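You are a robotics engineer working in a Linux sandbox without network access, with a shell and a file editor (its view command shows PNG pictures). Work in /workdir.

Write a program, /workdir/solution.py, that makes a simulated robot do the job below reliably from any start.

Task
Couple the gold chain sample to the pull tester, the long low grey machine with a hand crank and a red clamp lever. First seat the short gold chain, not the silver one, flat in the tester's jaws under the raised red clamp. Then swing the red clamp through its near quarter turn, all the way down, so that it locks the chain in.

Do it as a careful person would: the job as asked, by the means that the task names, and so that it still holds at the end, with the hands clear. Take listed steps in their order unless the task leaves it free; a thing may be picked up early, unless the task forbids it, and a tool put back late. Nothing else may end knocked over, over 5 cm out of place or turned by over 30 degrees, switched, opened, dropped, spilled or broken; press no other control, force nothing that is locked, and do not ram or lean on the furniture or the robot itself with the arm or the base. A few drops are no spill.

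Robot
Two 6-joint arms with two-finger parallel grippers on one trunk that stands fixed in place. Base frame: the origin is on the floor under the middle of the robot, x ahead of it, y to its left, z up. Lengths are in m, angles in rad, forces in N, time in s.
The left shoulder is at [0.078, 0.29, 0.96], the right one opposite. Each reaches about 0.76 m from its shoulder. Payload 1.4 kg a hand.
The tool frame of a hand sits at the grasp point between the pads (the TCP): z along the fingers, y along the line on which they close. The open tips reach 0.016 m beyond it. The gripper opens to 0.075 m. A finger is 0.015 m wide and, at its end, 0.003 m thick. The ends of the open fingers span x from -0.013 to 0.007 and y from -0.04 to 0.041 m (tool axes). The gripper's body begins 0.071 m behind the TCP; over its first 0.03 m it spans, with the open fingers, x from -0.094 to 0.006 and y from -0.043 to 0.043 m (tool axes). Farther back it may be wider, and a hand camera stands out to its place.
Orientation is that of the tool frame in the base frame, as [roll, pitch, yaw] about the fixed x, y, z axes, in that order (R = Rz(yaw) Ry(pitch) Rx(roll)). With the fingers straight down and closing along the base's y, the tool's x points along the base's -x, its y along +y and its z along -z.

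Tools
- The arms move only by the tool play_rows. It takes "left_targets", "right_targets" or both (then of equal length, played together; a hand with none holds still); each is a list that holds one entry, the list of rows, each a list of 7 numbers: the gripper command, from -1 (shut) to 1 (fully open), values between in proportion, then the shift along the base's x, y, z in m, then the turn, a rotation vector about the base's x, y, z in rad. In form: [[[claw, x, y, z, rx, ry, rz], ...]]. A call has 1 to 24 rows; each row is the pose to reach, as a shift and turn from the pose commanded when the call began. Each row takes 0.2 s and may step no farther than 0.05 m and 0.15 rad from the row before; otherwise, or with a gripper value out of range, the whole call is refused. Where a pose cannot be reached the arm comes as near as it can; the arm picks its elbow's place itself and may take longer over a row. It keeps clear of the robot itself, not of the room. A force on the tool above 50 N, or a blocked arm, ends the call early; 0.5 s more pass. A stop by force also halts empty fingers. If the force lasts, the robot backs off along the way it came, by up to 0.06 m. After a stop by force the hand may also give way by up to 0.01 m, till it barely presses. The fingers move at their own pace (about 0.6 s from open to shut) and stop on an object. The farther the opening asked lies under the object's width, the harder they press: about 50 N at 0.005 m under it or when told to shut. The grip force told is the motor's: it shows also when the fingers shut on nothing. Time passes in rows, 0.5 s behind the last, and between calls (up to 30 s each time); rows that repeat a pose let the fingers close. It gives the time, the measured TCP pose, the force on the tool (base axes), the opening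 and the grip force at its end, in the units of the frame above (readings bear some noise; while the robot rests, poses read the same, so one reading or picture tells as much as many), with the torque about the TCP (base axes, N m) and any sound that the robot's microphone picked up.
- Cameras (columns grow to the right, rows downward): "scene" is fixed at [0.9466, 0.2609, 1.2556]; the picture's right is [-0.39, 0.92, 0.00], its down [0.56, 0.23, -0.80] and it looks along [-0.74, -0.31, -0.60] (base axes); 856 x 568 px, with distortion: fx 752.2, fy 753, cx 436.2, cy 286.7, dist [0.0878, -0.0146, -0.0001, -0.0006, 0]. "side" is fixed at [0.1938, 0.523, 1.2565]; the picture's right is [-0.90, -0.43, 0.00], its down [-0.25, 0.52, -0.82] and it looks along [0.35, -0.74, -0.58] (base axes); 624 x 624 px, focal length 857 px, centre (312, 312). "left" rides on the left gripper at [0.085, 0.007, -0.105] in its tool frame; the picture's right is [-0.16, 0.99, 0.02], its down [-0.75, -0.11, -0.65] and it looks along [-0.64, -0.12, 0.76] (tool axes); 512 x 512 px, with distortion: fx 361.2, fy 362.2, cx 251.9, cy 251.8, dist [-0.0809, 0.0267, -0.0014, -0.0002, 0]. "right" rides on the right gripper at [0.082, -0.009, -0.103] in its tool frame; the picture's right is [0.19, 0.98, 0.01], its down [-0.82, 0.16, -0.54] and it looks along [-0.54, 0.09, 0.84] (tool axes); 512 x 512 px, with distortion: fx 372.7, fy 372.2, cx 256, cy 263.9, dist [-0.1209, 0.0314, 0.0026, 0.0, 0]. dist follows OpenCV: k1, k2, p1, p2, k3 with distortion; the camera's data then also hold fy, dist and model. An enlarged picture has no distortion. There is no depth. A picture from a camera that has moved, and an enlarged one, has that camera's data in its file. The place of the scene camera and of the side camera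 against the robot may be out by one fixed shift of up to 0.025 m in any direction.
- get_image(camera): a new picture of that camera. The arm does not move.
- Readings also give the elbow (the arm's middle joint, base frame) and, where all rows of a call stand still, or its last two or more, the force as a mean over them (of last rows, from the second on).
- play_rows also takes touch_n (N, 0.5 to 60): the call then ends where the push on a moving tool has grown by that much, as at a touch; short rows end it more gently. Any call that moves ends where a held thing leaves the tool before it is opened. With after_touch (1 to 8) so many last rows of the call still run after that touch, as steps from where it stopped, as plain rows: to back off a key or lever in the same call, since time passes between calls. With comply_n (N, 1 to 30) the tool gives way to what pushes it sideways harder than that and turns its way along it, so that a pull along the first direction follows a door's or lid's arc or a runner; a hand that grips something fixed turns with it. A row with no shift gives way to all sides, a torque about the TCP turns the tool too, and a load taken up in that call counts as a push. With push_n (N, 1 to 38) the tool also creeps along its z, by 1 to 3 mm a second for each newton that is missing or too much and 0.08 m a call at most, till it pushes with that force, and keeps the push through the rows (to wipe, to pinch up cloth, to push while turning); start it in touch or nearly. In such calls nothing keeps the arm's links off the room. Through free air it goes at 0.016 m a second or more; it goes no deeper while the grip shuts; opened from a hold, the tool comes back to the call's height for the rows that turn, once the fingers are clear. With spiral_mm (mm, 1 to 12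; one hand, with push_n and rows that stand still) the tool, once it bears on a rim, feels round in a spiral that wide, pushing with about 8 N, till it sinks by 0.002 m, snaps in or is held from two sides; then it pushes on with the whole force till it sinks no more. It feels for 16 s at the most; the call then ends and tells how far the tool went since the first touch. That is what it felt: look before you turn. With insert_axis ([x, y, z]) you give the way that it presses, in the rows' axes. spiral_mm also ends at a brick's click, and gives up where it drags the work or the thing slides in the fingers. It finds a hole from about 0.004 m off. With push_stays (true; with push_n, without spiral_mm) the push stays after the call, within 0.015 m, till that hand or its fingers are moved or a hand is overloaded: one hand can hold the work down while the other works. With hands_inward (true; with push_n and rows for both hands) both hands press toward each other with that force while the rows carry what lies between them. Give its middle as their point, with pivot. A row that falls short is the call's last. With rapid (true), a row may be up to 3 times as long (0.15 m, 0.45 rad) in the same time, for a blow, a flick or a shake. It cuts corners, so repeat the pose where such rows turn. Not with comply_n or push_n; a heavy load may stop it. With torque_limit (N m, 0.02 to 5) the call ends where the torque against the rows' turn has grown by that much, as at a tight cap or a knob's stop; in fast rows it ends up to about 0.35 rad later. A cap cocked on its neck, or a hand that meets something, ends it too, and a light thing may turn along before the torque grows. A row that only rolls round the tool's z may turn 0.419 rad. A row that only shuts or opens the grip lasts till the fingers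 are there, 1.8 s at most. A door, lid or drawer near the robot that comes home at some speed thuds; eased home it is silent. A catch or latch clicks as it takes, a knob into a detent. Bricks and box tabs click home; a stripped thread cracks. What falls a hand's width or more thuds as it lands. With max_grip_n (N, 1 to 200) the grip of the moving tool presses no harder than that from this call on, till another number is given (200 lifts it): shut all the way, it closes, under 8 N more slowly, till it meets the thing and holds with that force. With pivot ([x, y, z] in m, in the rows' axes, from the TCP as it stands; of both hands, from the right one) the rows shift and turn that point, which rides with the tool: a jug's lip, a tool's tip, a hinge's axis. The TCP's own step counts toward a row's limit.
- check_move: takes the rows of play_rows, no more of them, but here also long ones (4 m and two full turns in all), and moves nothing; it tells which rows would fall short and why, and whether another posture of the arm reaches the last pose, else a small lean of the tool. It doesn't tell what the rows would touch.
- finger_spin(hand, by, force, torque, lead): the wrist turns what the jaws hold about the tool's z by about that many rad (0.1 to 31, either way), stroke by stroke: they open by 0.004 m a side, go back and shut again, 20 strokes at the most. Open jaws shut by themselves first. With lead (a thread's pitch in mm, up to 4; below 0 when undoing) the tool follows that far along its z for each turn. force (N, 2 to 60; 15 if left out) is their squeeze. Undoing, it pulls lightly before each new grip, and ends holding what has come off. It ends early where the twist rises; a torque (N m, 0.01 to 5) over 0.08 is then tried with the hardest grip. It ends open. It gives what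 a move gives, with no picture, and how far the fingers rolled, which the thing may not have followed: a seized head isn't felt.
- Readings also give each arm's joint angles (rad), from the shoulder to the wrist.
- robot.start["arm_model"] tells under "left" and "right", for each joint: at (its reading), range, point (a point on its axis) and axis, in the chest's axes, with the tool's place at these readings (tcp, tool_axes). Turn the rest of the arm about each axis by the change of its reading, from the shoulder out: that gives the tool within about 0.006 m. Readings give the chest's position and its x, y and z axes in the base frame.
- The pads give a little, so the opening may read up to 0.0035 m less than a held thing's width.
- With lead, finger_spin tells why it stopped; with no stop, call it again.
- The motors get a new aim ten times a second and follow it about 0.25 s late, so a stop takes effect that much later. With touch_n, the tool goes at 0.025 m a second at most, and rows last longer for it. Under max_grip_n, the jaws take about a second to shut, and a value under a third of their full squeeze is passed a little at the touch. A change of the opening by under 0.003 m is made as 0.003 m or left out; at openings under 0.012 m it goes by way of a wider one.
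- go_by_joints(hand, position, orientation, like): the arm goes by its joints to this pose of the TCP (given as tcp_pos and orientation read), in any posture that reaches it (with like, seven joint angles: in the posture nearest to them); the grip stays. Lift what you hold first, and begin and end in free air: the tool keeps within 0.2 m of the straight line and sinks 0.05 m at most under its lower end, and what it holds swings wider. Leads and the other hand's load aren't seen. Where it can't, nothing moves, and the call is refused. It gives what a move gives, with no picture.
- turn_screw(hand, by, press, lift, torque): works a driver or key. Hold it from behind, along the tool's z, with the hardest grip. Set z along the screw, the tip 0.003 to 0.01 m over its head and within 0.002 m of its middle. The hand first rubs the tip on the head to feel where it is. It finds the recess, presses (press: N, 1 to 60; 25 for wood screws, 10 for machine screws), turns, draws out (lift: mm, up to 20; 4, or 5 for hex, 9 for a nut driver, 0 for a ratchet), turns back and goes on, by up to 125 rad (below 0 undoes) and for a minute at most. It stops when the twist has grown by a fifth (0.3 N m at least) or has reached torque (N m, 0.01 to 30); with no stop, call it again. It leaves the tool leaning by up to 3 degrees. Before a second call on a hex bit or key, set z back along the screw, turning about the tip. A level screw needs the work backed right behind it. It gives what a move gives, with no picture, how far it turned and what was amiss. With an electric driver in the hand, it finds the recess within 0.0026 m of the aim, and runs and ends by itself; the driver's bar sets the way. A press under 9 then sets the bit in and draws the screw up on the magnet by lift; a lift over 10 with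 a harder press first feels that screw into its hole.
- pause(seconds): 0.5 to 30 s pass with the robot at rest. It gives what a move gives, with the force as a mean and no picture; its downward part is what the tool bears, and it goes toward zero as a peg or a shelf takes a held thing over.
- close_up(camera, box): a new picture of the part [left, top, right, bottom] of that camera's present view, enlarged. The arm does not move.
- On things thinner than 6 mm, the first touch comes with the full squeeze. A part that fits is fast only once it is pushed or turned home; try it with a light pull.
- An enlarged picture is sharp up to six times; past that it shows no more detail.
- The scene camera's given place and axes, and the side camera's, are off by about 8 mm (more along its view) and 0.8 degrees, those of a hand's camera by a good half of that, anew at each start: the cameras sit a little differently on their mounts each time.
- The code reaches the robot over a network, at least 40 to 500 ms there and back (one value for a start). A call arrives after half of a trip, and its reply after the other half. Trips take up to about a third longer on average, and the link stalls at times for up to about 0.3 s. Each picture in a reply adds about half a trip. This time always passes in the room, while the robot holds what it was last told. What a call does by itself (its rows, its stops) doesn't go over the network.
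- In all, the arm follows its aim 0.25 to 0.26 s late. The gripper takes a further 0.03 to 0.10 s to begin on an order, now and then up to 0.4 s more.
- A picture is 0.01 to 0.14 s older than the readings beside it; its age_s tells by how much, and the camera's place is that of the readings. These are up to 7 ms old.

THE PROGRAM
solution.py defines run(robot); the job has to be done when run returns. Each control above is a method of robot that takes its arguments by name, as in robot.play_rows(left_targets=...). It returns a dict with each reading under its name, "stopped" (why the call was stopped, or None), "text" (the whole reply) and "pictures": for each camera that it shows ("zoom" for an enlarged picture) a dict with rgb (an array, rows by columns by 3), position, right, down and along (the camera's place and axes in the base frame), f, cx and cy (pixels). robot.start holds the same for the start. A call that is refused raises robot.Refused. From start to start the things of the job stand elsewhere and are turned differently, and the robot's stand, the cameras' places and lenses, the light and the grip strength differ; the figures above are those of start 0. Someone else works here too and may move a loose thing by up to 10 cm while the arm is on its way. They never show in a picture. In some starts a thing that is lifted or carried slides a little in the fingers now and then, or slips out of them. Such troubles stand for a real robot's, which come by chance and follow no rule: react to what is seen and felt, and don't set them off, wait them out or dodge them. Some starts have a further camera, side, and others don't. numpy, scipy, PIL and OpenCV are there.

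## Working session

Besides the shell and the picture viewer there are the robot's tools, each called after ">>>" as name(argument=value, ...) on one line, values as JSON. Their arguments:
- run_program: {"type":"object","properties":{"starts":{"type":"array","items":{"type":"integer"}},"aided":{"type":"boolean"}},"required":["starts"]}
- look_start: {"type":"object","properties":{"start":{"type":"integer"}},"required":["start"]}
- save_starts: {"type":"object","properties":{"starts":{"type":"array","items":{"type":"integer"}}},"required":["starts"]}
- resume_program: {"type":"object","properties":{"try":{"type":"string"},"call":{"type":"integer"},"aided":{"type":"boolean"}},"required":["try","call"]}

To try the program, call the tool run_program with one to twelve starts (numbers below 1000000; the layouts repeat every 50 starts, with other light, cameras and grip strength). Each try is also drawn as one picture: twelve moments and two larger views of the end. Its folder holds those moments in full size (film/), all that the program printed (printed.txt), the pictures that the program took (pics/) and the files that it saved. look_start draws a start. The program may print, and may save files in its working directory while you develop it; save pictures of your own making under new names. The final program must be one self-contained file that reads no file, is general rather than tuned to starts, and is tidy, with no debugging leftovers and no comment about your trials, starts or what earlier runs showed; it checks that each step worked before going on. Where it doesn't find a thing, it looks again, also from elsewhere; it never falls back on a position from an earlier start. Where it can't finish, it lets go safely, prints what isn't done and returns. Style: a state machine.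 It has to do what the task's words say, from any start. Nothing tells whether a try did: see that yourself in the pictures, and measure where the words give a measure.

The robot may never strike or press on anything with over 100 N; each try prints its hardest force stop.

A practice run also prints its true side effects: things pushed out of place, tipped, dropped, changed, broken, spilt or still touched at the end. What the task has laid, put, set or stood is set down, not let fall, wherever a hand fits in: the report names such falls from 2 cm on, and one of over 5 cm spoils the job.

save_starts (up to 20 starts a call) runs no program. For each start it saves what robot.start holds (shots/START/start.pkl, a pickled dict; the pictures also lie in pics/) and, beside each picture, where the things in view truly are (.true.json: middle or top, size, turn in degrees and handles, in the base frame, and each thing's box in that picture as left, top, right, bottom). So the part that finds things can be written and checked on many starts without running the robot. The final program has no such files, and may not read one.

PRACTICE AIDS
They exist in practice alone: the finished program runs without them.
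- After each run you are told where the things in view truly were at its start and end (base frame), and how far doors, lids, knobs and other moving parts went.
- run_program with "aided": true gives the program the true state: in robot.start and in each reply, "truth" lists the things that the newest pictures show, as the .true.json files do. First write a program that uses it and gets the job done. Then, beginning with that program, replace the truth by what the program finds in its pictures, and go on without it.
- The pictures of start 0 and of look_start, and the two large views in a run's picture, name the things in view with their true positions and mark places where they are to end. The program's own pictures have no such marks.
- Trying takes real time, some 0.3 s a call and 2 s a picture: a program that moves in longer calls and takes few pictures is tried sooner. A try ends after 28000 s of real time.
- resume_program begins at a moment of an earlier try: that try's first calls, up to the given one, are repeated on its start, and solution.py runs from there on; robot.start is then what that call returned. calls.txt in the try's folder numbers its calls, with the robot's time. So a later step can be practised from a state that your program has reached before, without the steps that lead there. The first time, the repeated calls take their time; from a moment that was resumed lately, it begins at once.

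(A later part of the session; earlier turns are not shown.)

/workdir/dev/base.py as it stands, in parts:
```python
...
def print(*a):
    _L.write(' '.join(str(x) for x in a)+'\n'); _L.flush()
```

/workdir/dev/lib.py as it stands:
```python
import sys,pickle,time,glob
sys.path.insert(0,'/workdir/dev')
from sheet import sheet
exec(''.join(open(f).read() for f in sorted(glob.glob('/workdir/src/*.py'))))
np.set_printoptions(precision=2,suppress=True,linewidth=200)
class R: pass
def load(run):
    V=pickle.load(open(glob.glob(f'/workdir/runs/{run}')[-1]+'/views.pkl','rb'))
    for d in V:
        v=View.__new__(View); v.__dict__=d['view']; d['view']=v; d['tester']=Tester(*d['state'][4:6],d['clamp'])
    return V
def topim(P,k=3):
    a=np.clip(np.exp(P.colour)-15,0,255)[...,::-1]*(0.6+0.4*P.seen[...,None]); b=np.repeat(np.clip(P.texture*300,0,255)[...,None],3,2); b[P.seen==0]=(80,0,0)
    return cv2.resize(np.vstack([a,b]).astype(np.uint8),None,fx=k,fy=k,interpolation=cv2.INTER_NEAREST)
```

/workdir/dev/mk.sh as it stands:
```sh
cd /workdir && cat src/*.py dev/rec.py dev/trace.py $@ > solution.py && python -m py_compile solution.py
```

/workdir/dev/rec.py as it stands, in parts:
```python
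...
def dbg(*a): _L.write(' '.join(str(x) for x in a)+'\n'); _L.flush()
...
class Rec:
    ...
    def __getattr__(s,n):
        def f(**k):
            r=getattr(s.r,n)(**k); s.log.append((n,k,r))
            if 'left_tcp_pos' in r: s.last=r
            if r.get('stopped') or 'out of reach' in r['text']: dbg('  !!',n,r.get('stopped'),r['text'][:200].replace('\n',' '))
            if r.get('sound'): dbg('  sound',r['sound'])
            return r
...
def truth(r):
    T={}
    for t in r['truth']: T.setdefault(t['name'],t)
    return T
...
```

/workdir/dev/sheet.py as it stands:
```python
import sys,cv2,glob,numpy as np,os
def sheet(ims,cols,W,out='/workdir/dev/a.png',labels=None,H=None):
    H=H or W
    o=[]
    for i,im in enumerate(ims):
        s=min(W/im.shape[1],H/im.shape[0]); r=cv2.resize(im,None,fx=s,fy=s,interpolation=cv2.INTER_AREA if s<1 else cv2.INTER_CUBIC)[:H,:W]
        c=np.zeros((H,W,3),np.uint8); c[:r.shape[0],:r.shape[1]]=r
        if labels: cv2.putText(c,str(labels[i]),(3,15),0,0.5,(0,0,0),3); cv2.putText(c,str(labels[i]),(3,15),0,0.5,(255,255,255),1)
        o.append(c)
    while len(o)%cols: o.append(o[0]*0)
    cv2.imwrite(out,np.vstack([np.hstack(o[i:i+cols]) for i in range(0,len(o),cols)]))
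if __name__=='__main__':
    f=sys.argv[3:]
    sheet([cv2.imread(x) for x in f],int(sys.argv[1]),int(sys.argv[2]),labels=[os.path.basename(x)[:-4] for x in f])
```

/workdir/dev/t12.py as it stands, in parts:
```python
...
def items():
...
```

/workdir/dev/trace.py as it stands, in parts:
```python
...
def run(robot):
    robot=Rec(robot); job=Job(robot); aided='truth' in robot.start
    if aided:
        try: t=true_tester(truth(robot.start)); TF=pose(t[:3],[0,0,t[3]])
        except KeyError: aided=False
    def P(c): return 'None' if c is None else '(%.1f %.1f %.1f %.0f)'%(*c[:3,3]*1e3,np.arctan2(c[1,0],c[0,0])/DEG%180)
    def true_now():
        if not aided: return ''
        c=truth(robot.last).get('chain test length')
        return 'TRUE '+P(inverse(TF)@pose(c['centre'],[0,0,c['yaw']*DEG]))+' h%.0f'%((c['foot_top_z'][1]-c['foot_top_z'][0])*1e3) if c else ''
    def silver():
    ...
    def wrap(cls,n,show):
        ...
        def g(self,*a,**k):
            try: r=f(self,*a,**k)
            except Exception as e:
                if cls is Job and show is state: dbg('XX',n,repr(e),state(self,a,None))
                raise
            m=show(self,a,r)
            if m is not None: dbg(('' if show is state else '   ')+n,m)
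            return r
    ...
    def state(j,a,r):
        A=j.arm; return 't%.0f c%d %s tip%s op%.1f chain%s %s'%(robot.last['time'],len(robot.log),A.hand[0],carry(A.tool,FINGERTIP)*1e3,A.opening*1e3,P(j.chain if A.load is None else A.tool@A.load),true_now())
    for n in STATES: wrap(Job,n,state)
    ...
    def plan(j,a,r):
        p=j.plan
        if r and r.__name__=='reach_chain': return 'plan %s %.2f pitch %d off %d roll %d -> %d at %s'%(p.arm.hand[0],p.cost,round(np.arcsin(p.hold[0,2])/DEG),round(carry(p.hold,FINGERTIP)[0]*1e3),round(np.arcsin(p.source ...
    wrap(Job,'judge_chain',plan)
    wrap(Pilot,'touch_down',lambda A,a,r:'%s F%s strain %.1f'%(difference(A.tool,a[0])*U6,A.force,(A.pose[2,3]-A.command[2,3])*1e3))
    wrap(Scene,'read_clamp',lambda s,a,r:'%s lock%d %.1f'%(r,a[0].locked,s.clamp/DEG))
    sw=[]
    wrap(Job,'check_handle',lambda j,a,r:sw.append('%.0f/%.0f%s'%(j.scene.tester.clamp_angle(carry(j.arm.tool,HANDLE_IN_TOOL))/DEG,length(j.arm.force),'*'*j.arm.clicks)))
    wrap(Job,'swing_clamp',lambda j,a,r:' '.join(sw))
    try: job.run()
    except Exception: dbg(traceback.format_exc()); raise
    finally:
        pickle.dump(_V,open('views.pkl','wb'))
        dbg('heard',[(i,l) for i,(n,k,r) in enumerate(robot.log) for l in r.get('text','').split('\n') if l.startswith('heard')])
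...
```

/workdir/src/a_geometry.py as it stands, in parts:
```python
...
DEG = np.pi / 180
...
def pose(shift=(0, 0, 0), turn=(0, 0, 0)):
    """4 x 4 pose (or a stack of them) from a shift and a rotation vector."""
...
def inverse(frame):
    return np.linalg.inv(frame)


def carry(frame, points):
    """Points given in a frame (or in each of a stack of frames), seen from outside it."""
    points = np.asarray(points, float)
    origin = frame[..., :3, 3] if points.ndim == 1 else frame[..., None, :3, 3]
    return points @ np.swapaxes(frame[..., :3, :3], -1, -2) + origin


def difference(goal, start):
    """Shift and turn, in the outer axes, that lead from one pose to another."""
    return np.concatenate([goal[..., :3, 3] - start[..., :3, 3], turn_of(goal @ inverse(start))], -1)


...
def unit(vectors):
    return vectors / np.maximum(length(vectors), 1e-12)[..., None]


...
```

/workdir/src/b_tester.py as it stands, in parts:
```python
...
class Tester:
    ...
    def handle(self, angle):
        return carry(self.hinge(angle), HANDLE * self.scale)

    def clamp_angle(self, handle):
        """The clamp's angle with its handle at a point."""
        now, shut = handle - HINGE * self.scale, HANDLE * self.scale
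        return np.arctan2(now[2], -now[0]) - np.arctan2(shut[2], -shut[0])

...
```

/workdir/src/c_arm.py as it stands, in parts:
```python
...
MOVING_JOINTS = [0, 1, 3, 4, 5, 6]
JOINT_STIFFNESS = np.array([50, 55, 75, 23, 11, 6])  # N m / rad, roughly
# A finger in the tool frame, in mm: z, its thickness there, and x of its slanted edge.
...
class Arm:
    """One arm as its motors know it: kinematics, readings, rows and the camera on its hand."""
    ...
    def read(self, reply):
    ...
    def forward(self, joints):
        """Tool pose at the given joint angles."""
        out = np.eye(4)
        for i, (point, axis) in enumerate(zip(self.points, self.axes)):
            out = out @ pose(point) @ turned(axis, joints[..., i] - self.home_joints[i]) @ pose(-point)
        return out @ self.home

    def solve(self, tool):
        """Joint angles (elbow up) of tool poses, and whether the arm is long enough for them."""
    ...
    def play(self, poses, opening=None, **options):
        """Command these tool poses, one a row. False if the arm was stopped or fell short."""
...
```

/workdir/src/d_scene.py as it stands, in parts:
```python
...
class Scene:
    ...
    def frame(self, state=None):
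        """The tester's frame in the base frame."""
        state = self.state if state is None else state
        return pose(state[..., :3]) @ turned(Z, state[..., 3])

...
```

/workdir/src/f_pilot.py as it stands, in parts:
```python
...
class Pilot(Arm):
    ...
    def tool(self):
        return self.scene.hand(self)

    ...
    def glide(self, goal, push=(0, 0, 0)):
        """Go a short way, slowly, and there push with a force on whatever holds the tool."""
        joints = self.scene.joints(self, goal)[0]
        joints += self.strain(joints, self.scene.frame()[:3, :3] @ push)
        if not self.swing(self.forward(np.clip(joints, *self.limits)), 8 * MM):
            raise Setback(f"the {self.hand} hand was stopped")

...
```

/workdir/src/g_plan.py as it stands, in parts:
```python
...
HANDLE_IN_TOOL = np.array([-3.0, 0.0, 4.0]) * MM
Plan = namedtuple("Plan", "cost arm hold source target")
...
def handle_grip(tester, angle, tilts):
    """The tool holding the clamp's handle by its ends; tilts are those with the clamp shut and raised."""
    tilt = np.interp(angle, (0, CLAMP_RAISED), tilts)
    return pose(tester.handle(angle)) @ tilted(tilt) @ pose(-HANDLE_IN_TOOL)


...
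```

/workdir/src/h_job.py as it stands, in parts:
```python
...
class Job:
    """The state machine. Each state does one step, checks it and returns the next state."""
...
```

```bash
cd /workdir && cat > dev/d.sh <<'E'
# usage: d.sh run from to
grep -v 'spot_chain.*None' /workdir/runs/$1/dbg.txt | sed -n "${2:-1},${3:-40}p" | cut -c1-${4:-230}
E
sh dev/d.sh 010_start0 1 36; sh dev/d.sh 010_start18 1 200 | grep -A6 -m1 '^grip_handle'; echo; sh dev/d.sh 010_start21 1 42
```

```text
find_tester t6 c3 l tip[-275.2  402.2  415. ] op75.2 chainNone TRUE (-125.0 95.3 -41.1 15) h6
   read_clamp True lock1 79.5
check_clamp t11 c6 l tip[-62.8  35.1 133.6] op75.2 chainNone TRUE (-125.0 95.3 -41.1 15) h6
   spot_chain v0 lock1 (-125.1 96.0 -41.1 16)
   spot_chain v1 lock1 (-125.5 96.0 -41.2 16)
find_chain t17 c10 l tip[-132.4  117.6   67.5] op75.2 chain(-125.5 96.0 -41.2 16) TRUE (-125.0 95.3 -41.1 15) h6
   judge_chain plan l 0.63 pitch 15 off 0 roll 0 -> 20 at (0.0 0.0 4.8 90)
   spot_chain v2 lock1 (-125.5 96.0 -41.2 15)
   spot_chain v3 lock1 (-125.3 96.8 -41.2 16)
reach_chain t22 c14 l tip[-124.6   96.2  -18.5] op31.6 chain(-125.3 96.8 -41.2 16) TRUE (-125.0 95.3 -41.1 15) h6
   touch_down [-0.2  0.7  2.5  0.3  0.3  0.1] F[-4.9  3.   5.7] strain 10.9
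   gauge_load v4 lock1 slid -4.1 (-130.6 95.8 -8.9 16) TRUE (-127.9 96.5 -11.1 16) h6
pick_chain t32 c21 l tip[-126.6   96.9  -11.9] op11.2 chain(-130.6 95.8 -8.9 16) TRUE (-127.9 96.5 -11.1 16) h6
   gauge_load v5 lock1 slid -2.9 (-17.7 -4.2 58.3 90) TRUE (-16.1 -4.6 56.9 90) h10
carry_chain t38 c24 l tip[-16.7  -7.1  55.5] op11.2 chain(-17.7 -4.2 58.3 90) TRUE (-16.1 -4.6 56.9 90) h10
   touch_down [ 1.9 -0.6  3.8 -0.3 -0.1 -0.1] F[-6.4  2.6  2. ] strain 10.1
   gauge_load v6 lock1 slid -3.5 (-2.1 0.2 7.0 90) TRUE (-1.9 -0.3 5.9 90) h9
lay_chain t48 c31 l tip[-18.7  -1.   53.1] op21.2 chain(-2.1 0.2 7.0 90) TRUE (3.1 -0.6 2.9 88) h6
   spot_chain v7 lock1 (2.9 -1.2 2.7 88)
check_chain t48 c32 l tip[-15.6   1.4  52.9] op21.2 chain(2.9 -1.2 2.7 88) TRUE (3.1 -0.6 2.9 88) h6
   read_clamp True lock1 79.5
   spot_chain v8 lock1 (3.8 -0.7 2.7 90)
check_clamp t54 c35 l tip[-70.1  32.4 114.8] op75.2 chain(3.8 -0.7 2.7 90) TRUE (3.1 -0.6 2.9 88) h6
   read_clamp True lock1 79.5
grip_handle t66 c44 l tip[38.1  2.4 82.2] op57.2 chain(3.8 -0.7 2.7 90) TRUE (3.1 -0.6 2.9 88) h6
  !! play_rows stopped in row 4 (left hand): the arm was blocked (hand on something outside); the commanded pose is now the measured one time: 81.4 left_tcp_pos: [0.6132, 0.0081, 0.7986] left_orientation: [-3.138, 0.957, -3.079] l
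XX swing_clamp Setback('the left hand was stopped') t81 c55 l tip[19.1 -1.7 80. ] op57.2 chain(3.8 -0.7 2.7 90) TRUE (3.1 -0.6 2.9 88) h6
recover t86 c58 l tip[-33.9 -18.8  89.5] op75.2 chain(3.8 -0.7 2.7 90) TRUE (3.1 -0.6 2.9 88) h6
   read_clamp True lock1 66.0
   spot_chain v9 lock1 (3.8 -0.7 2.7 90)
check_clamp t88 c60 l tip[-76.2  20.3 116.4] op75.2 chain(3.8 -0.7 2.7 90) TRUE (3.1 -0.6 2.9 88) h6
   read_clamp True lock1 66.0
XX grip_handle Setback("the clamp's handle is not in the fingers") t108 c73 l tip[ 0.1 11.9 48.5] op0.0 chain(3.8 -0.7 2.7 90) TRUE (3.1 -0.6 2.9 88) h6
recover t113 c76 l tip[-47.9  -3.8  60.6] op20.8 chain(3.8 -0.7 2.7 90) TRUE (3.1 -0.6 2.9 88) h6
   read_clamp True lock1 79.5
   spot_chain v10 lock1 (3.5 -0.4 2.7 88)
grip_handle t139 c76 r tip[48.3 -1.3 97.1] op61.7 chain(4.1 0.1 3.0 92) TRUE (4.0 0.0 2.6 90) h6
  !! play_rows stopped in row 4 (right hand): the arm was blocked (hand on something outside); the commanded pose is now the measured one time: 159.1 left_tcp_pos: [0.3022, 0.3953, 1.1316] left_orientation: [-3.1, 0.717, -2.714] l
XX swing_clamp Setback('the right hand was stopped') t159 c91 r tip[37.3  1.8 96.2] op61.7 chain(4.1 0.1 3.0 92) TRUE (4.0 0.0 2.6 90) h6
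recover t164 c94 r tip[-16.5   8.2  90. ] op74.7 chain(4.1 0.1 3.0 92) TRUE (4.0 0.0 2.6 90) h6
   read_clamp True lock1 72.0
   spot_chain v17 lock1 (4.1 0.1 3.0 92)
check_clamp t166 c96 r tip[-115.    -5.7   96.8] op74.7 chain(4.1 0.1 3.0 92) TRUE (4.0 0.0 2.6 90) h6

find_tester t6 c3 l tip[-246.   422.6  437.9] op74.9 chainNone TRUE (-65.9 138.2 -40.7 93) h5
   read_clamp True lock1 79.5
check_clamp t10 c6 l tip[-67.   16.4 122.3] op74.9 chainNone TRUE (-65.9 138.2 -40.7 93) h5
   spot_chain v0 lock1 (-65.7 140.0 -41.4 93)
   spot_chain v1 lock1 (-66.0 139.7 -41.3 93)
find_chain t17 c10 l tip[-98.  132.9  61.8] op74.9 chain(-66.0 139.7 -41.3 93) TRUE (-65.9 138.2 -40.7 93) h5
   judge_chain plan l 1.27 pitch 15 off 0 roll 10 -> 20 at (0.0 0.0 4.8 90)
   spot_chain v2 lock1 (-66.6 139.6 -41.3 93)
   spot_chain v3 lock1 (-67.0 138.6 -41.3 93)
reach_chain t24 c14 l tip[-71.5 140.4 -19. ] op32.0 chain(-67.0 138.6 -41.3 93) TRUE (-65.9 138.2 -40.7 93) h5
   touch_down [ 0.7 -0.2  5.8  0.2  0.2  0. ] F[-3.3  1.   7. ] strain 13.8
XX pick_chain Setback('the gold chain is not held by its edges') t32 c19 l tip[-68.7 137.8 -36.9] op0.0 chain(-69.1 137.8 -33.9 93) TRUE (-61.9 138.1 -40.7 90) h5
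recover t36 c22 l tip[-75.7 149.5   7.9] op20.9 chain(-69.1 137.8 -33.9 93) TRUE (-62.9 138.1 -40.7 90) h5
   read_clamp True lock1 79.5
check_clamp t42 c25 l tip[-74.8  13.3 127.1] op74.9 chain(-69.1 137.8 -33.9 93) TRUE (-62.9 138.1 -40.7 90) h5
   spot_chain v4 lock1 (-63.7 139.8 -41.3 91)
   spot_chain v5 lock1 (-63.7 138.8 -41.2 90)
find_chain t47 c29 l tip[-97.1 139.1  49.6] op74.9 chain(-63.7 138.8 -41.2 90) TRUE (-62.9 138.1 -40.7 90) h5
   judge_chain plan l 1.45 pitch 10 off 0 roll 15 -> 20 at (0.0 0.0 4.8 90)
   spot_chain v6 lock1 (-63.7 138.8 -41.2 90)
   spot_chain v7 lock1 (-64.3 138.5 -41.2 90)
reach_chain t53 c33 l tip[-69.6 138.6 -17.6] op32.4 chain(-64.3 138.5 -41.2 90) TRUE (-62.9 138.1 -40.7 90) h5
   touch_down [-0.6 -0.4  4.9  0.2  0.6  0.1] F[-5.2  0.6  9.8] strain 13.1
XX pick_chain Setback('the gold chain is not held by its edges') t61 c38 l tip[-68.2 137.6 -37.3] op0.0 chain(-68.9 137.5 -34.3 91) TRUE (-61.9 138.1 -40.7 90) h5
recover t65 c41 l tip[-79.2 144.5   9.2] op20.9 chain(-68.9 137.5 -34.3 91) TRUE (-63.9 138.1 -40.7 90) h5
   read_clamp True lock1 79.5
check_clamp t70 c44 l tip[-73.9  12.3 125.6] op74.5 chain(-68.9 137.5 -34.3 91) TRUE (-63.9 138.1 -40.7 90) h5
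   spot_chain v8 lock1 (-64.0 139.5 -41.2 92)
   spot_chain v9 lock1 (-64.0 138.5 -41.2 90)
find_chain t75 c48 l tip[-97.6 138.2  50. ] op74.5 chain(-64.0 138.5 -41.2 90) TRUE (-63.9 138.1 -40.7 90) h5
   judge_chain plan l 1.45 pitch 10 off 0 roll 15 -> 20 at (0.0 0.0 4.8 90)
   spot_chain v10 lock1 (-65.0 138.5 -41.2 90)
   spot_chain v11 lock1 (-65.0 138.2 -41.2 90)
reach_chain t82 c52 l tip[-71.1 138.1 -19.8] op31.7 chain(-65.0 138.2 -41.2 90) TRUE (-63.9 138.1 -40.7 90) h5
   touch_down [-0.2  0.   4.5  0.1  0.4 -0.1] F[-7.1  2.3 10.2] strain 13.0
XX pick_chain Setback('the gold chain is not held by its edges') t89 c57 l tip[-59.9 133.8 -37.1] op0.0 chain(-60.6 133.8 -34.3 90) TRUE (-61.9 138.1 -40.7 90) h5
recover t94 c60 l tip[-73.  140.1   9.8] op20.9 chain(-60.6 133.8 -34.3 90) TRUE (-69.0 137.3 -40.7 90) h5
   read_clamp True lock1 79.5
check_clamp t99 c63 l tip[-73.2  12.5 125.9] op74.9 chain(-60.6 133.8 -34.3 90) TRUE (-69.0 137.3 -40.7 90) h5
   spot_chain v12 lock1 (-69.4 138.4 -41.2 90)
   spot_chain v13 lock1 (-69.4 138.4 -41.2 90)
find_chain t104 c67 l tip[-85.9 132.3  63. ] op74.9 chain(-69.4 138.4 -41.2 90) TRUE (-69.0 137.3 -40.7 90) h5
```

```bash
cd /workdir && sed -n 44,76p runs/010_start0/calls.txt | cut -c1-200; grep -m2 '!!' runs/010_start0/dbg.txt; sed -n 1,3p runs/010_start0/calls.txt | cut -c1-600; grep -n "!!" runs/010_start24/dbg.txt | cut -c1-200; grep -n "!!" runs/009_start*/dbg.txt | cut -c1-160 | head
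```

```text
44 68.1 s play_rows
45 69.4 s play_rows
46 70.6 s play_rows
47 71.9 s play_rows
48 73.2 s play_rows
49 74.4 s play_rows
50 75.7 s play_rows
51 76.9 s play_rows
52 78.1 s play_rows
53 79.5 s play_rows
54 81.4 s play_rows
55 82.3 s play_rows
56 83.7 s play_rows
57 85.7 s play_rows
58 87.6 s play_rows
59 87.7 s get_image
60 91.2 s play_rows
61 91.3 s get_image
62 93.2 s play_rows
63 94.4 s play_rows
64 95.7 s play_rows
65 96.7 s play_rows
66 97.8 s play_rows
67 99.6 s play_rows
68 100.8 s play_rows
69 102.1 s play_rows
70 103.3 s play_rows
71 104.5 s play_rows
72 107.8 s play_rows
73 109.0 s play_rows
74 111.3 s play_rows
75 113.3 s play_rows
76 114.8 s play_rows
  !! play_rows stopped in row 4 (left hand): the arm was blocked (hand on something outside); the commanded pose is now the measured one time: 81.4 left_tcp_pos: [0.6132, 0.0081, 0.7986] left_orientation: [-3.138, 0.957, -3.079] left_force: [-12.3, 13.4, 5.1] left_wrist_torque: [-0.87, -0.26, -0.61] left_opening: 0.0572 left_gripper_fo
  !! play_rows stopped in row 4 (right hand): the arm was blocked (hand on something outside); the commanded pose is now the measured one time: 254.2 left_tcp_pos: [0.2981, 0.3943, 1.1217] left_orientation: [3.136, 0.696, -2.787] left_force: [1.4, -0.1, 1.4] left_wrist_torque: [0.01, -0.06, 0.03] left_opening: 0.0752 left_gripper_force:
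1 3.9 s play_rows
2 6.3 s play_rows
3 9.7 s play_rows
40:  !! play_rows stopped in row 5 (right hand): the arm was blocked (hand on something outside); the commanded pose is now the measured one time: 139.4 left_tcp_pos: [0.3006, 0.4033, 1.1311] left_ori
69:  !! play_rows None time: 233.2 left_tcp_pos: [0.3027, 0.4078, 1.1266] left_orientation: [-3.133, 0.693, -2.67] left_force: [0.8, -1.4, -0.1] left_wrist_torque: [0.03, -0.05, 0.08] left_opening: 0.
81:  !! play_rows stopped in row 5 (right hand): the arm was blocked (hand on something outside); the commanded pose is now the measured one time: 273.3 left_tcp_pos: [0.3028, 0.4081, 1.1263] left_ori
101:  !! play_rows stopped in row 7 (right hand): the held thing left the tool; the commanded pose is now the measured one time: 352.8 left_tcp_pos: [0.3033, 0.4073, 1.1263] left_orientation: [-3.133,
109:  !! play_rows stopped in row 5 (right hand): the arm was blocked (hand on something outside); the commanded pose is now the measured one time: 390.2 left_tcp_pos: [0.3029, 0.4081, 1.1263] left_or
runs/009_start0/dbg.txt:25:  !! play_rows stopped in row 1 (left hand): the force on the tool passed its limit at 50 N (the readings are from after the stop); t
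```

```bash
cd /workdir && python - <<'E'
def sub(f,a,b):
    s=open(f).read(); assert s.count(a)==1,(f,a,s.count(a)); open(f,'w').write(s.replace(a,b))
f='dev/trace.py'
sub(f,"        pickle.dump(_V,open('views.pkl','wb'))","""        pickle.dump(_V,open('views.pkl','wb')); pickle.dump(_S,open('states.pkl','wb'))
        pickle.dump([(n,k,{a:b for a,b in r.items() if a!='pictures'}) for n,k,r in robot.log],open('log.pkl','wb'))""")
sub(f,"_V=[]","_V=[]; _S=[]; MAXFAIL=2\nclass Quit(Exception): pass")
sub(f,"        A=j.arm; return","""        _S.append(pickle.loads(pickle.dumps(dict(call=len(robot.log)-1,next=getattr(r,'__name__',None),scene=j.scene.__dict__,arm=j.arm.hand,chain=j.chain,tilts=j.tilts,seated=j.seated,plan=j.plan and tuple(j.plan._replace(arm=j.plan.arm.hand)),
            arms={h:{k:getattr(a,k) for k in 'command asked_opening camera_error mount load fixes'.split()} for h,a in j.arms.items()}))))
        A=j.arm; return""")
sub(f,"    try: job.run()\n","""    def rec(j,a,r):
        if j.visits[j.recover]>=MAXFAIL: raise Quit()
    wrap(Job,'recover',rec)
    def pl(A,a,r): robot.log[-1][2]['cmd']=A.command.copy(); robot.log[-1][2]['aim']=a[0][-1]
    wrap(Arm,'play',pl)
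    try: job.run()
    except Quit: pass
""")
sub(f,"if cls is Job and show is state:","if cls is Job and show is state and not isinstance(e,Quit):")
sub('dev/rec.py',"r.get('stopped'),r['text'][:200].replace('\\n',' '))","len(s.log)-1,r.get('stopped') or [l for l in r['text'].split('\\n') if 'out of reach' in l])")
E
sh dev/mk.sh
```

```text
(no output)
```

>>> run_program(starts=[0], aided=true)

```text
start 0: the program ran to its end; ended at 117 s after 79 calls; force stops 0; side effects: none; picture: runs/011_start0/film.png
truly, at the start (base frame, m): chain test length middle [0.479, 0.109, 0.655], turned 18.0 degrees; pull tester jaws top [0.609, 0.021, 0.696], turned -87.0 degrees; pull tester clamp middle [0.638, 0.022, 0.765], turned to 80.0 degrees (shut 0.0, open 80.0); pull tester crank middle [0.622, -0.183, 0.705], turned to 0.0 degrees (shut 0.0, open 360.0); pull tester power switch middle [0.616, 0.102, 0.743], turned to -0.0 degrees (shut 0.0, open 24.0)
truly, at the end (base frame, m): chain test length middle [0.612, 0.02, 0.699], turned -87.0 degrees; pull tester jaws top [0.609, 0.021, 0.696], turned -87.0 degrees; pull tester clamp middle [0.634, 0.022, 0.764], turned to 75.8 degrees (shut 0.0, open 80.0); pull tester power switch middle [0.616, 0.102, 0.743], turned to -0.0 degrees (shut 0.0, open 24.0); pull tester crank middle [0.622, -0.183, 0.705], turned to 0.0 degrees (shut 0.0, open 360.0); bead hank middle [0.833, 0.023, 0.693], turned -16.0 degrees; open parts bin middle [0.841, 0.021, 0.687], turned -106.0 degrees; bead hank middle [0.852, 0.018, 0.668], turned -14.0 degrees; bead hank middle [0.842, -0.131, 0.693], turned 0.0 degrees; open parts bin middle [0.85, -0.132, 0.687], turned -94.0 degrees; bead hank middle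 [0.861, -0.133, 0.668], turned -1.0 degrees; velvet cloth middle [0.805, 0.215, 0.653], its own corners [[0.706, 0.323, 0.656], [0.724, 0.098, 0.653], [0.897, 0.109, 0.654], [0.879, 0.335, 0.653]], 100% lying open; green pass tub middle [0.542, -0.375, 0.676], turned -118.0 degrees; bead hank middle [0.859, -0.292, 0.693], turned -40.0 degrees
truly, parts that move: pull tester clamp turns from 0 (shut) to 80 (open) degrees: 80 at the start, 59.3 to 80 on the way, 75.8 at the end; pull tester crank turns from 0 (shut) to 360 (open) degrees: 0 at the start, 0 to 0 on the way, 0 at the end; pull tester power switch turns from 0 (shut) to 24 (open) degrees: -0 at the start, -0 to -0 on the way, -0 at the end
Setback in swing_clamp: the left hand was stopped.
Setback in grip_handle: the clamp's handle is not in the fingers.
```

```bash
cd /workdir && cat > dev/lg.py <<'E'
from lib import *
run,a,b=sys.argv[1],int(sys.argv[2]),int(sys.argv[3])
L=pickle.load(open(f'/workdir/runs/{run}/log.pkl','rb')); r=R(); r.start=L[0][2]
np.set_printoptions(precision=0,suppress=True,linewidth=200,formatter={'float':lambda x:'%.0f'%x})
for i,(n,k,rep) in list(enumerate(L))[a:b+1]:
    if n!='play_rows': continue
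    h='left' if 'left_targets' in k else 'right'; A=Arm(r,h); A.read(rep)
    cl=[t for t in rep.get('truth',[]) if t['name']=='pull tester clamp']
    print(i,len(k[h+'_targets'][0]),'pos',A.pose[:3,3]*1e3,'aim-pose',difference(rep['aim'],A.pose)*np.r_[[1e3]*3,[1/DEG]*3],'dq',(A.solve(rep['aim'])[0]-A.joints)*1e3,'F',A.force,'T',np.array(rep[h+'_wrist_torque'])*100,'op%.0f'%(A.opening*1e3),cl and cl[0].get('turned',cl[0].get('at')),(rep['stopped'] or '')[30:60])
E
cd dev; python lg.py 011_start0 36 75; python - <<'E'
import pickle
L=pickle.load(open('/workdir/runs/011_start0/log.pkl','rb'))
print([t for t in L[0][2]['truth'] if 'clamp' in t['name']])
print([r['text'] for n,k,r in L if r.get('stopped')][0])
E
```

```text
36 3 pos [533 42 832] aim-pose [2 0 8 -0 -1 0] dq [-0 -12 -12 11 5 4] F [4 -3 -1] T [-1 3 -6] op74 None 
38 6 pos [601 13 840] aim-pose [-1 -1 -1 0 -0 0] dq [5 2 0 -3 6 2] F [1 1 1] T [3 10 -1] op74 None 
40 4 pos [618 9 827] aim-pose [1 2 -6 1 1 -0] dq [-4 18 -22 17 -7 -8] F [-9 6 0] T [-4 -4 6] op74 None 
41 2 pos [620 11 823] aim-pose [-0 2 -6 1 1 -0] dq [-2 17 -17 15 -4 -7] F [-12 7 1] T [-8 -2 -2] op74 None 
42 3 pos [636 12 810] aim-pose [1 -0 -6 0 1 -0] dq [-3 23 -30 16 -6 -3] F [-10 6 1] T [-2 -2 5] op74 None 
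43 2 pos [639 11 807] aim-pose [-1 1 -8 0 1 -0] dq [-3 10 1 1 -8 -2] F [1 -1 -0] T [6 -2 7] op74 None 
44 1 pos [637 12 800] aim-pose [-1 1 -2 -0 1 -0] dq [-3 -2 7 -0 -9 -1] F [5 -3 -0] T [2 0 1] op74 None 
45 1 pos [637 11 799] aim-pose [-1 2 2 0 0 0] dq [-2 -6 -0 13 -2 1] F [13 -8 -2] T [1 12 -5] op74 None 
46 2 pos [637 12 799] aim-pose [-1 2 6 0 0 0] dq [-1 -13 -4 24 3 2] F [7 -4 -2] T [-4 -8 4] op74 None 
47 3 pos [637 14 799] aim-pose [-1 -0 6 -0 0 -0] dq [-1 -11 -5 20 -8 -2] F [4 -4 1] T [38 0 35] op57 None 
48 8 pos [633 7 797] aim-pose [-34 -17 -27 2 6 -4] dq [41 19 13 77 -44 -4] F [4 4 4] T [-61 -9 -43] op57 None 
49 3 pos [631 6 796] aim-pose [-46 -18 -37 3 9 -5] dq [49 27 17 113 -57 3] F [8 2 3] T [-49 -22 -30] op57 None 
50 3 pos [630 4 796] aim-pose [-60 -21 -50 3 11 -6] dq [61 35 29 136 -75 5] F [8 5 4] T [-79 -30 -56] op57 None 
51 3 pos [628 4 795] aim-pose [-74 -23 -62 4 14 -7] dq [74 46 39 161 -91 7] F [12 4 6] T [-83 -38 -58] op57 None 
52 3 pos [626 2 794] aim-pose [-89 -22 -74 5 17 -8] dq [84 60 42 196 -111 11] F [11 6 6] T [-108 -41 -78] op57 None 
53 3 pos [623 1 793] aim-pose [-104 -21 -87 6 20 -9] dq [94 79 37 242 -131 15] F [4 14 8] T [-109 -55 -79] op57 None 
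54 3 pos [622 -0 792] aim-pose [-121 -18 -100 7 23 -10] dq [104 86 66 254 -144 16] F [11 10 9] T [-130 -62 -96] op57 None 
55 3 pos [620 -2 791] aim-pose [-138 -15 -113 9 26 -11] dq [116 98 84 277 -160 17] F [9 15 13] T [-145 -65 -111] op57 None 
56 3 pos [617 -2 788] aim-pose [-154 -12 -123 10 29 -11] dq [127 118 79 318 -181 21] F [14 12 14] T [-133 -62 -104] op57 None 
57 4 pos [614 -4 786] aim-pose [-170 -3 -136 11 32 -12] dq [129 135 95 346 -198 27] F [7 19 16] T [-169 -106 -119] op57 None 
58 4 pos [621 8 796] aim-pose [-196 -7 -160 12 39 -13] dq [149 183 55 446 -258 45] F [-15 15 7] T [-117 -1 -81] op57 None the arm was blocked (hand on s
59 1 pos [622 9 797] aim-pose [-1 -0 -1 0 -1 -0] dq [4 -6 24 -27 7 -4] F [-8 9 1] T [-9 -23 -16] op57 None 
60 3 pos [621 2 798] aim-pose [-0 6 -2 1 -1 1] dq [-3 -8 36 -38 19 -9] F [-5 4 2] T [0 -12 2] op75 None 
61 7 pos [575 -10 812] aim-pose [7 11 17 -0 -3 2] dq [-13 -46 50 -53 32 -10] F [7 -4 -3] T [3 -6 2] op75 None 
62 6 pos [527 30 833] aim-pose [10 13 7 1 -3 2] dq [-17 -35 42 -39 40 -8] F [-13 7 -0] T [-12 -4 0] op75 None 
64 6 pos [561 -0 809] aim-pose [12 10 22 0 -4 2] dq [-11 -46 31 -47 54 -6] F [7 -5 -2] T [7 10 -4] op75 None 
66 3 pos [579 -5 810] aim-pose [11 14 6 1 -3 2] dq [-17 -14 24 -45 44 -16] F [-5 3 1] T [-6 -5 2] op75 None 
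67 3 pos [584 -0 812] aim-pose [11 15 9 1 -3 2] dq [-18 -21 35 -57 49 -18] F [-5 4 2] T [-4 3 -2] op75 None 
68 3 pos [590 6 814] aim-pose [11 15 11 1 -3 2] dq [-16 -29 43 -63 52 -20] F [-4 2 1] T [-5 0 3] op75 None 
69 1 pos [589 8 808] aim-pose [12 15 18 1 -4 2] dq [-17 -39 37 -51 50 -15] F [8 -6 -2] T [1 10 -3] op75 None 
70 2 pos [588 9 808] aim-pose [13 14 24 0 -4 2] dq [-20 -48 30 -44 46 -11] F [2 -0 -0] T [-7 1 -5] op75 None 
71 5 pos [601 -1 813] aim-pose [7 10 -14 -0 -1 1] dq [-20 16 40 -79 6 -5] F [-8 3 8] T [16 9 17] op75 None 
72 3 pos [609 -0 816] aim-pose [5 16 -23 -0 -0 1] dq [-25 22 55 -80 2 1] F [-12 5 9] T [34 18 14] op75 None 
73 3 pos [615 1 818] aim-pose [-3 21 -31 1 2 2] dq [-26 23 63 -47 0 6] F [-3 -0 9] T [35 14 14] op75 None 
74 3 pos [617 1 819] aim-pose [-11 26 -38 3 4 2] dq [-26 21 74 -12 3 3] F [-1 -2 8] T [43 15 6] op75 None 
75 3 pos [617 1 819] aim-pose [-17 32 -44 4 6 2] dq [-28 24 75 22 9 2] F [5 -6 8] T [40 11 8] op75 None 
[{'name': 'pull tester clamp', 'centre': [0.638, 0.022, 0.765], 'handles': [[0.643, 0.022, 0.792]], 'moves': 'turns', 'axis': [-0.05, 1.0, 0.0], 'pivot': [0.644, 0.022, 0.711], 'now': 80.0, 'shut_open': [0.0, 80.0]}]
time: 85.7
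left_tcp_pos: [0.6209, 0.0083, 0.7959]
left_orientation: [-3.129, 0.96, -3.086]
left_force: [-14.9, 15.2, 7.2]
left_wrist_torque: [-1.17, -0.01, -0.81]
left_opening: 0.0572
left_gripper_force: 40.7
left_joint angles: [0.581, 1.089, 0.0, 1.159, 0.035, 2.068, 0.4]
left_elbow: [0.2719, 0.1599, 1.0818]
right_tcp_pos: [0.3047, -0.3972, 1.1286]
right_orientation: [-3.134, 0.709, 2.789]
right_force: [1.0, 1.8, 1.3]
right_wrist_torque: [0.0, -0.02, -0.02]
right_opening: 0.0752
right_gripper_force: 0.1
right_joint angles: [-0.38, -0.363, 0.0, 1.618, 1.178, 1.559, -0.021]
right_elbow: [-0.009, -0.2731, 1.2069]
left joints allow a turn about the tool's z of: [2.443, -1.571]
chest position: [-0.0004, 0.0, 0.9598]
chest axes: [[1.0, -0.0004, 0.0003], [0.0004, 1.0, -0.0002], [-0.0003, 0.0002, 1.0]]
stops so far: 1
stopped in row 4 (left hand): the arm was blocked (hand on something outside); the commanded pose is now the measured one
```

```bash
cd /workdir/dev && cat > t16.py <<'E'
from lib import *
run,a,b=sys.argv[1],int(sys.argv[2]),int(sys.argv[3])
L=pickle.load(open(f'/workdir/runs/{run}/log.pkl','rb')); r=R(); r.start=L[0][2]
for i,(n,k,rep) in list(enumerate(L))[a:b+1]:
    if n!='play_rows': continue
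    h='left' if 'left_targets' in k else 'right'; A=Arm(r,h); A.read(rep)
    J=difference(A.forward(A.joints+1e-4*np.eye(6)),A.forward(A.joints))/1e-4
    tau=-J@np.r_[A.force,rep[h+'_wrist_torque']]; dq=A.solve(rep['aim'])[0]-A.joints
    print(i,'dq',dq,'tau',tau,'k',(tau/dq).round(0),[t['now'] for t in rep['truth'] if t['name']=='pull tester clamp'])
print(A.limits)
E
python t16.py 011_start0 46 58; sh d.sh 010_start21 60 110 | grep -v -e read_clamp -e check_clamp
```

```text
46 dq [-0.   -0.01 -0.    0.02  0.    0.  ] tau [-0.17  0.26  1.4   1.38  0.24 -0.23] k [ 328.  -21. -360.   58.   70.  -99.] [80.0]
47 dq [-0.   -0.01 -0.    0.02 -0.01 -0.  ] tau [-0.93  1.57  1.76  1.09 -0.09 -0.15] k [1833. -147. -359.   55.   12.   85.] [79.9]
48 dq [ 0.04  0.02  0.01  0.08 -0.04 -0.  ] tau [ 3.09  2.84  2.07  1.12 -0.34  0.01] k [ 76. 148. 158.  14.   8.  -2.] [79.5]
49 dq [ 0.05  0.03  0.02  0.11 -0.06  0.  ] tau [ 3.63  3.15  3.05  1.98 -0.52 -0.07] k [ 75. 119. 182.  17.   9. -23.] [78.6]
50 dq [ 0.06  0.03  0.03  0.14 -0.08  0.  ] tau [ 4.71  3.55  3.13  1.98 -0.59 -0.02] k [ 77. 102. 109.  15.   8.  -4.] [78.2]
51 dq [ 0.07  0.05  0.04  0.16 -0.09  0.01] tau [ 5.1   5.54  4.93  3.01 -0.69 -0.09] k [ 69. 121. 127.  19.   8. -13.] [77.7]
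52 dq [ 0.08  0.06  0.04  0.2  -0.11  0.01] tau [ 6.03  5.6   4.83  2.93 -0.73 -0.06] k [ 72.  93. 116.  15.   7.  -6.] [76.9]
53 dq [ 0.09  0.08  0.04  0.24 -0.13  0.02] tau [ 8.19  5.37  3.04  1.44 -1.63  0.25] k [87. 68. 83.  6. 12. 17.] [75.9]
54 dq [ 0.1   0.09  0.07  0.25 -0.14  0.02] tau [ 7.85  7.63  5.76  3.22 -1.25  0.04] k [75. 89. 87. 13.  9.  2.] [75.5]
55 dq [ 0.12  0.1   0.08  0.28 -0.16  0.02] tau [ 9.67  8.94  5.82  2.91 -1.8   0.22] k [83. 92. 70. 10. 11. 13.] [75.0]
56 dq [ 0.13  0.12  0.08  0.32 -0.18  0.02] tau [ 9.7  10.7   7.85  4.1  -1.83  0.14] k [76. 91. 99. 13. 10.  7.] [74.2]
57 dq [ 0.13  0.13  0.09  0.35 -0.2   0.03] tau [11.5  10.56  6.33  3.13 -2.48  0.25] k [89. 78. 67.  9. 13.  9.] [72.9]
58 dq [ 0.15  0.18  0.06  0.45 -0.26  0.04] tau [ 3.37  1.62 -2.61 -2.04 -0.76  0.2 ] k [ 23.   9. -47.  -5.   3.   5.] [70.6]
[[-2.58 -1.54  0.03 -1.54  0.03 -2.06]
 [ 3.02  2.06  3.05  1.54  3.11  2.06]]
XX pick_chain Setback('the gold chain is not held by its edges') t146 c95 l tip[-67.5 135.1 -36.8] op0.0 chain(-68.0 135.1 -33.9 90) TRUE (-62.0 136.1 -40.7 90) h5
recover t151 c98 l tip[-74.9 141.6   8.1] op20.9 chain(-68.0 135.1 -33.9 90) TRUE (-62.0 136.1 -40.7 90) h5
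   spot_chain v20 lock1 (-63.1 136.7 -41.2 90)
   spot_chain v21 lock1 (-63.1 136.7 -41.2 90)
find_chain t161 c105 l tip[-94.  134.7  54.3] op74.5 chain(-63.1 136.7 -41.2 90) TRUE (-62.0 136.1 -40.7 90) h5
   judge_chain plan l 1.45 pitch 10 off 0 roll 15 -> 20 at (0.0 0.0 4.8 90)
   spot_chain v22 lock1 (-63.1 136.7 -41.2 90)
   spot_chain v23 lock1 (-63.1 136.0 -41.2 90)
reach_chain t167 c109 l tip[-68.6 136.7 -20. ] op32.4 chain(-63.1 136.0 -41.2 90) TRUE (-62.0 136.1 -40.7 90) h5
   touch_down [0.3 0.  4.8 0.2 0.3 0.1] F[-5.2  2.1  8.7] strain 12.2
   gauge_load v24 lock1 slid -6.7 (-73.2 146.2 -8.0 90) TRUE (-70.8 140.4 -12.7 90) h6
pick_chain t176 c116 l tip[-72.4 139.5 -10.9] op11.5 chain(-73.2 146.2 -8.0 90) TRUE (-70.8 140.4 -12.7 90) h6
   gauge_load v25 lock1 slid -7.0 (-18.9 -3.1 57.3 90) TRUE (-16.4 -7.8 52.3 90) h7
carry_chain t180 c119 l tip[-17.9 -10.1  54.5] op11.5 chain(-18.9 -3.1 57.3 90) TRUE (-16.4 -7.8 52.3 90) h7
   touch_down [ 0.6 -0.6  2.9 -0.1  0.1 -0.1] F[-8.9  6.4  5.4] strain 12.3
   gauge_load v26 lock1 slid -6.4 (-6.0 -2.3 8.2 90) TRUE (-4.4 -7.2 3.3 89) h7
   touch_down [ 1.9 -0.3  3.6 -0.2 -0.3 -0.1] F[-10.6   7.1   3.8] strain 13.4
   gauge_load v27 lock1 slid -6.1 (0.4 -0.3 8.4 90) TRUE (2.7 -4.5 3.3 89) h7
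lay_chain t199 c134 l tip[-17.8  -6.1  56.1] op21.6 chain(0.4 -0.3 8.4 90) TRUE (2.7 -5.5 2.3 89) h5
   spot_chain v28 lock1 (2.0 -5.2 2.7 90)
check_chain t199 c135 l tip[-11.3  -0.9  54.4] op21.6 chain(2.0 -5.2 2.7 90) TRUE (2.7 -5.5 2.3 89) h5
   judge_chain plan l 2.10 pitch 15 off 0 roll 20 -> 20 at (0.0 0.0 4.8 90)
   spot_chain v29 lock1 (2.3 -5.2 2.7 90)
   spot_chain v30 lock1 (2.3 -5.9 2.7 89)
reach_chain t216 c142 l tip[-5.2 -4.9 24.4] op31.7 chain(2.3 -5.9 2.7 89) TRUE (2.7 -5.5 2.3 89) h5
   touch_down [ 0.9 -1.4  6.5  0.1  0.1 -0.2] F[-1.3 -0.3  2.3] strain 12.8
XX pick_chain Setback('the gold chain is not held by its edges') t222 c146 l tip[ 6.4 -8.6  7.5] op0.0 chain(5.3 -8.6 10.4 89) TRUE (14.7 -6.0 2.3 87) h5
recover t226 c149 l tip[-13.8   6.9  46.7] op20.9 chain(5.3 -8.6 10.4 89) TRUE (14.7 -6.0 2.3 87) h5
   spot_chain v31 lock1 (14.7 -5.8 2.7 87)
   spot_chain v32 lock1 (14.6 -5.8 2.7 88)
find_chain t236 c156 l tip[-49.9   1.5  81.8] op74.9 chain(14.6 -5.8 2.7 88) TRUE (14.7 -6.0 2.3 87) h5
recover t239 c158 l tip[-192.5    0.   177.3] op74.9 chain(14.6 -5.8 2.7 88) TRUE (14.7 -6.0 2.3 87) h5
   spot_chain v33 lock1 (14.7 -5.5 2.7 87)
   spot_chain v34 lock1 (14.4 -5.8 2.7 87)
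find_chain t249 c164 l tip[-51.6   6.8  74.4] op74.9 chain(14.4 -5.8 2.7 87) TRUE (14.7 -6.0 2.3 87) h5
recover t252 c166 l tip[-194.4    0.7  174.9] op74.9 chain(14.4 -5.8 2.7 87) TRUE (14.7 -6.0 2.3 87) h5
   spot_chain v35 lock1 (14.7 -5.5 2.7 88)
   spot_chain v36 lock1 (14.6 -5.8 2.7 88)
find_chain t263 c172 l tip[-52.1   8.8  72.5] op74.9 chain(14.6 -5.8 2.7 88) TRUE (14.7 -6.0 2.3 87) h5
recover t266 c174 l tip[-192.9   -0.1  177.7] op74.9 chain(14.6 -5.8 2.7 88) TRUE (14.7 -6.0 2.3 87) h5
   spot_chain v37 lock1 (15.0 -5.8 2.7 88)
```

```bash
cd /workdir && python - <<'E'
def sub(f,a,b):
    s=open(f).read(); assert s.count(a)==1,(f,a,s.count(a)); open(f,'w').write(s.replace(a,b))
f='dev/trace.py'
sub(f,"    robot=Rec(robot); job=Job(robot); aided='truth' in robot.start\n","""    robot=Rec(robot); now=robot.start
    if RESUME: robot.start=dict(pickle.load(open(f'/workdir/runs/{RESUME[0]}/log.pkl','rb'))[0][2],pictures={}); robot.log[0]=('start',{},robot.start)
    job=Job(robot); aided='truth' in robot.start
    if RESUME:
        S=[s for s in pickle.load(open(f'/workdir/runs/{RESUME[0]}/states.pkl','rb')) if s['call']==RESUME[1]][-1]
        job.scene.__dict__.update(S['scene']); job.arm=job.arms[S['arm']]; job.chain,job.tilts,job.seated=S['chain'],S['tilts'],S['seated']
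        if S['plan']: job.plan=Plan(*S['plan']); job.plan=job.plan._replace(arm=job.arms[job.plan.arm])
        for h,a in job.arms.items(): a.__dict__.update(S['arms'][h]); a.finger_views=[0]*9; a.read(now)
        Job.find_tester=lambda j: getattr(j,RESUME[2] if len(RESUME)>2 else S['next'])
""")
sub(f,"MAXFAIL=2","MAXFAIL=2; RESUME=None")
sub('src/c_arm.py',"[50, 55, 75, 23, 11, 6]","[80, 80, 80, 10, 10, 10]")
sub('dev/lg.py',"cl[0].get('turned',cl[0].get('at'))","cl[0]['now']")
E
cat > dev/e5.py <<'E'
RESUME=('011_start0',47,'exp')
def true_angle(j):
    c=truth(j.robot.last).get('pull tester clamp'); return c['now'] if c else -99
def wrench(j):
    A=j.arm; J=difference(A.forward(A.joints+1e-4*np.eye(6)),A.forward(A.joints))/1e-4
    dq=A.solve(A.command)[0]-A.joints; w=np.linalg.solve(J,JOINT_STIFFNESS*dq); return dq,(w.reshape(2,3)@j.scene.frame()[:3,:3]).ravel()
def exp(self):
    arm,scene,tester=self.arm,self.scene,self.scene.tester
    dbg('tilts',self.tilts/DEG)
    for grip,way in ((12,-1),(12,1),(25,-1)):
        arm.play([arm.command]*3,0,max_grip_n=grip); push=4; dbg('GRIP',grip,way)
        for _ in range(30):
            angle=scene.clamp; tan=unit(tester.handle(angle+way*10*DEG)-tester.handle(angle))
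            arm.glide(self.handle_grip(),push*tan)
            scene.clamp=max(0,tester.clamp_angle(carry(arm.tool,HANDLE_IN_TOOL))); progress=way*(scene.clamp-angle)
            dq,w=wrench(self); ta=true_angle(self)
            dbg('push %.0f est %.1f true %.1f Ft %.1f My %.2f tilt %.0f dq3 %.2f'%(push,scene.clamp/DEG,ta,w[:3]@tan,w[4],np.arcsin(arm.tool[0,2])/DEG,dq[3]),'h',carry(inverse(arm.tool),tester.handle(ta*DEG))*1e3,arm.clicks,'op%.0f'%(arm.opening*1e3))
            if (ta<1 if way<0 else ta>75) or arm.opening<.04: break
            push=np.clip(push+2-0.4*progress/DEG,3,30)
        arm.glide(self.handle_grip())
    raise Quit()
Job.exp=exp
E
sh dev/mk.sh dev/e5.py
```

```text
(no output)
```

>>> resume_program(try="011_start0", call=47, aided=true)

```text
start 0: the program ran to its end; ended at 104 s after 26 calls; force stops 0; side effects: none; picture: runs/012_start0/film.png
truly, at the start (base frame, m): chain test length middle [0.479, 0.109, 0.655], turned 18.0 degrees; pull tester jaws top [0.609, 0.021, 0.696], turned -87.0 degrees; pull tester clamp middle [0.638, 0.022, 0.765], turned to 80.0 degrees (shut 0.0, open 80.0); pull tester crank middle [0.622, -0.183, 0.705], turned to 0.0 degrees (shut 0.0, open 360.0); pull tester power switch middle [0.616, 0.102, 0.743], turned to -0.0 degrees (shut 0.0, open 24.0)
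truly, at the end (base frame, m): chain test length middle [0.612, 0.02, 0.699], turned -87.0 degrees; pull tester jaws top [0.609, 0.021, 0.696], turned -87.0 degrees; pull tester clamp middle [0.59, 0.02, 0.714], turned to 0.1 degrees (shut 0.0, open 80.0)
truly, parts that move: pull tester clamp turns from 0 (shut) to 80 (open) degrees: 80 at the start, 0.1 to 80 on the way, 0.1 at the end; pull tester crank turns from 0 (shut) to 360 (open) degrees: 0 at the start, 0 to 0 on the way, 0 at the end; pull tester power switch turns from 0 (shut) to 24 (open) degrees: -0 at the start, -0 to -0 on the way, -0 at the end
Setback in exp: the left hand was stopped.
Done: the gold chain lies in the jaws and the red clamp is down on it.
```

```bash
cd /workdir && cat $(ls -d runs/* | tail -1)/dbg.txt
```

```text
find_tester t70 c1 l tip[40.9  2.4 79.5] op57.2 chain(2.9 -0.7 2.7 90) TRUE (3.1 -0.6 2.9 90) h6
tilts [45. 45.]
GRIP 12 -1
push 4 est 79.0 true 79.6 Ft -1.2 My 1.38 tilt 45 dq3 0.08 h [-7.7  1.7  0. ] 0 op57
push 5 est 78.0 true 79.0 Ft 6.0 My 0.23 tilt 45 dq3 0.11 h [-8.3  2.7  0.2] 0 op57
push 7 est 76.4 true 78.6 Ft 12.1 My -0.79 tilt 45 dq3 0.13 h [-10.    3.    0.5] 0 op57
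push 8 est 75.1 true 77.9 Ft 26.0 My -3.60 tilt 45 dq3 0.15 h [-11.    3.5   0.4] 0 op58
push 10 est 69.6 true 72.2 Ft 6.4 My 0.78 tilt 44 dq3 0.18 h [-10.    3.7  -0.2] 0 op58
push 9 est 61.4 true 63.3 Ft -3.8 My 3.03 tilt 44 dq3 0.19 h [-8.4  3.7 -1.7] 0 op58
push 8 est 55.3 true 56.3 Ft 14.8 My -1.60 tilt 44 dq3 0.16 h [-6.6  3.4 -2.8] 0 op58
push 8 est 47.9 true 48.0 Ft 14.1 My -1.70 tilt 44 dq3 0.15 h [-4.6  2.9 -3.6] 0 op58
push 7 est 42.4 true 41.4 Ft 14.0 My -2.08 tilt 44 dq3 0.14 h [-2.4  2.7 -3.8] 0 op58
push 7 est 37.8 true 36.6 Ft 7.2 My -0.15 tilt 45 dq3 0.16 h [-1.5  2.5 -3.8] 0 op58
push 7 est 35.3 true 33.8 Ft 8.5 My -0.63 tilt 46 dq3 0.17 h [-0.8  2.9 -3.7] 0 op58
push 8 est 30.8 true 29.5 Ft 5.7 My 0.53 tilt 46 dq3 0.20 h [-0.4  2.9 -3.7] 0 op58
push 8 est 28.0 true 26.0 Ft 7.8 My -0.36 tilt 46 dq3 0.20 h [ 0.8  2.9 -3.6] 0 op58
push 9 est 24.4 true 21.9 Ft 6.8 My 0.20 tilt 46 dq3 0.22 h [ 2.   3.  -3.1] 0 op58
push 9 est 18.8 true 15.9 Ft 5.2 My 0.90 tilt 46 dq3 0.23 h [ 3.2  3.1 -2.2] 0 op57
push 9 est 17.0 true 13.7 Ft 5.8 My 0.45 tilt 46 dq3 0.22 h [ 3.8  3.2 -1.8] 0 op57
push 10 est 14.2 true 11.3 Ft 6.1 My 0.96 tilt 46 dq3 0.24 h [ 3.6  3.4 -1.7] 0 op57
  !! play_rows 19 stopped in row 2 (left hand): the held thing left the tool; the commanded pose is now the measured one
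recover t96 c23 l tip[-73.1   6.5  49.5] op47.6 chain(2.9 -0.7 2.7 90) TRUE (3.1 -0.6 2.9 90) h6
   read_clamp True lock1 0.0
   spot_chain v0 lock1 None
check_clamp t100 c26 l tip[-74.2  36.2 120. ] op74.4 chain(2.9 -0.7 2.7 90) TRUE (3.1 -0.6 2.9 90) h6
finish t104 c27 l tip[-274.9  405.4  412.2] op74.4 chain(2.9 -0.7 2.7 90) TRUE (3.1 -0.6 2.9 90) h6
heard [(19, 'heard: click')]
```

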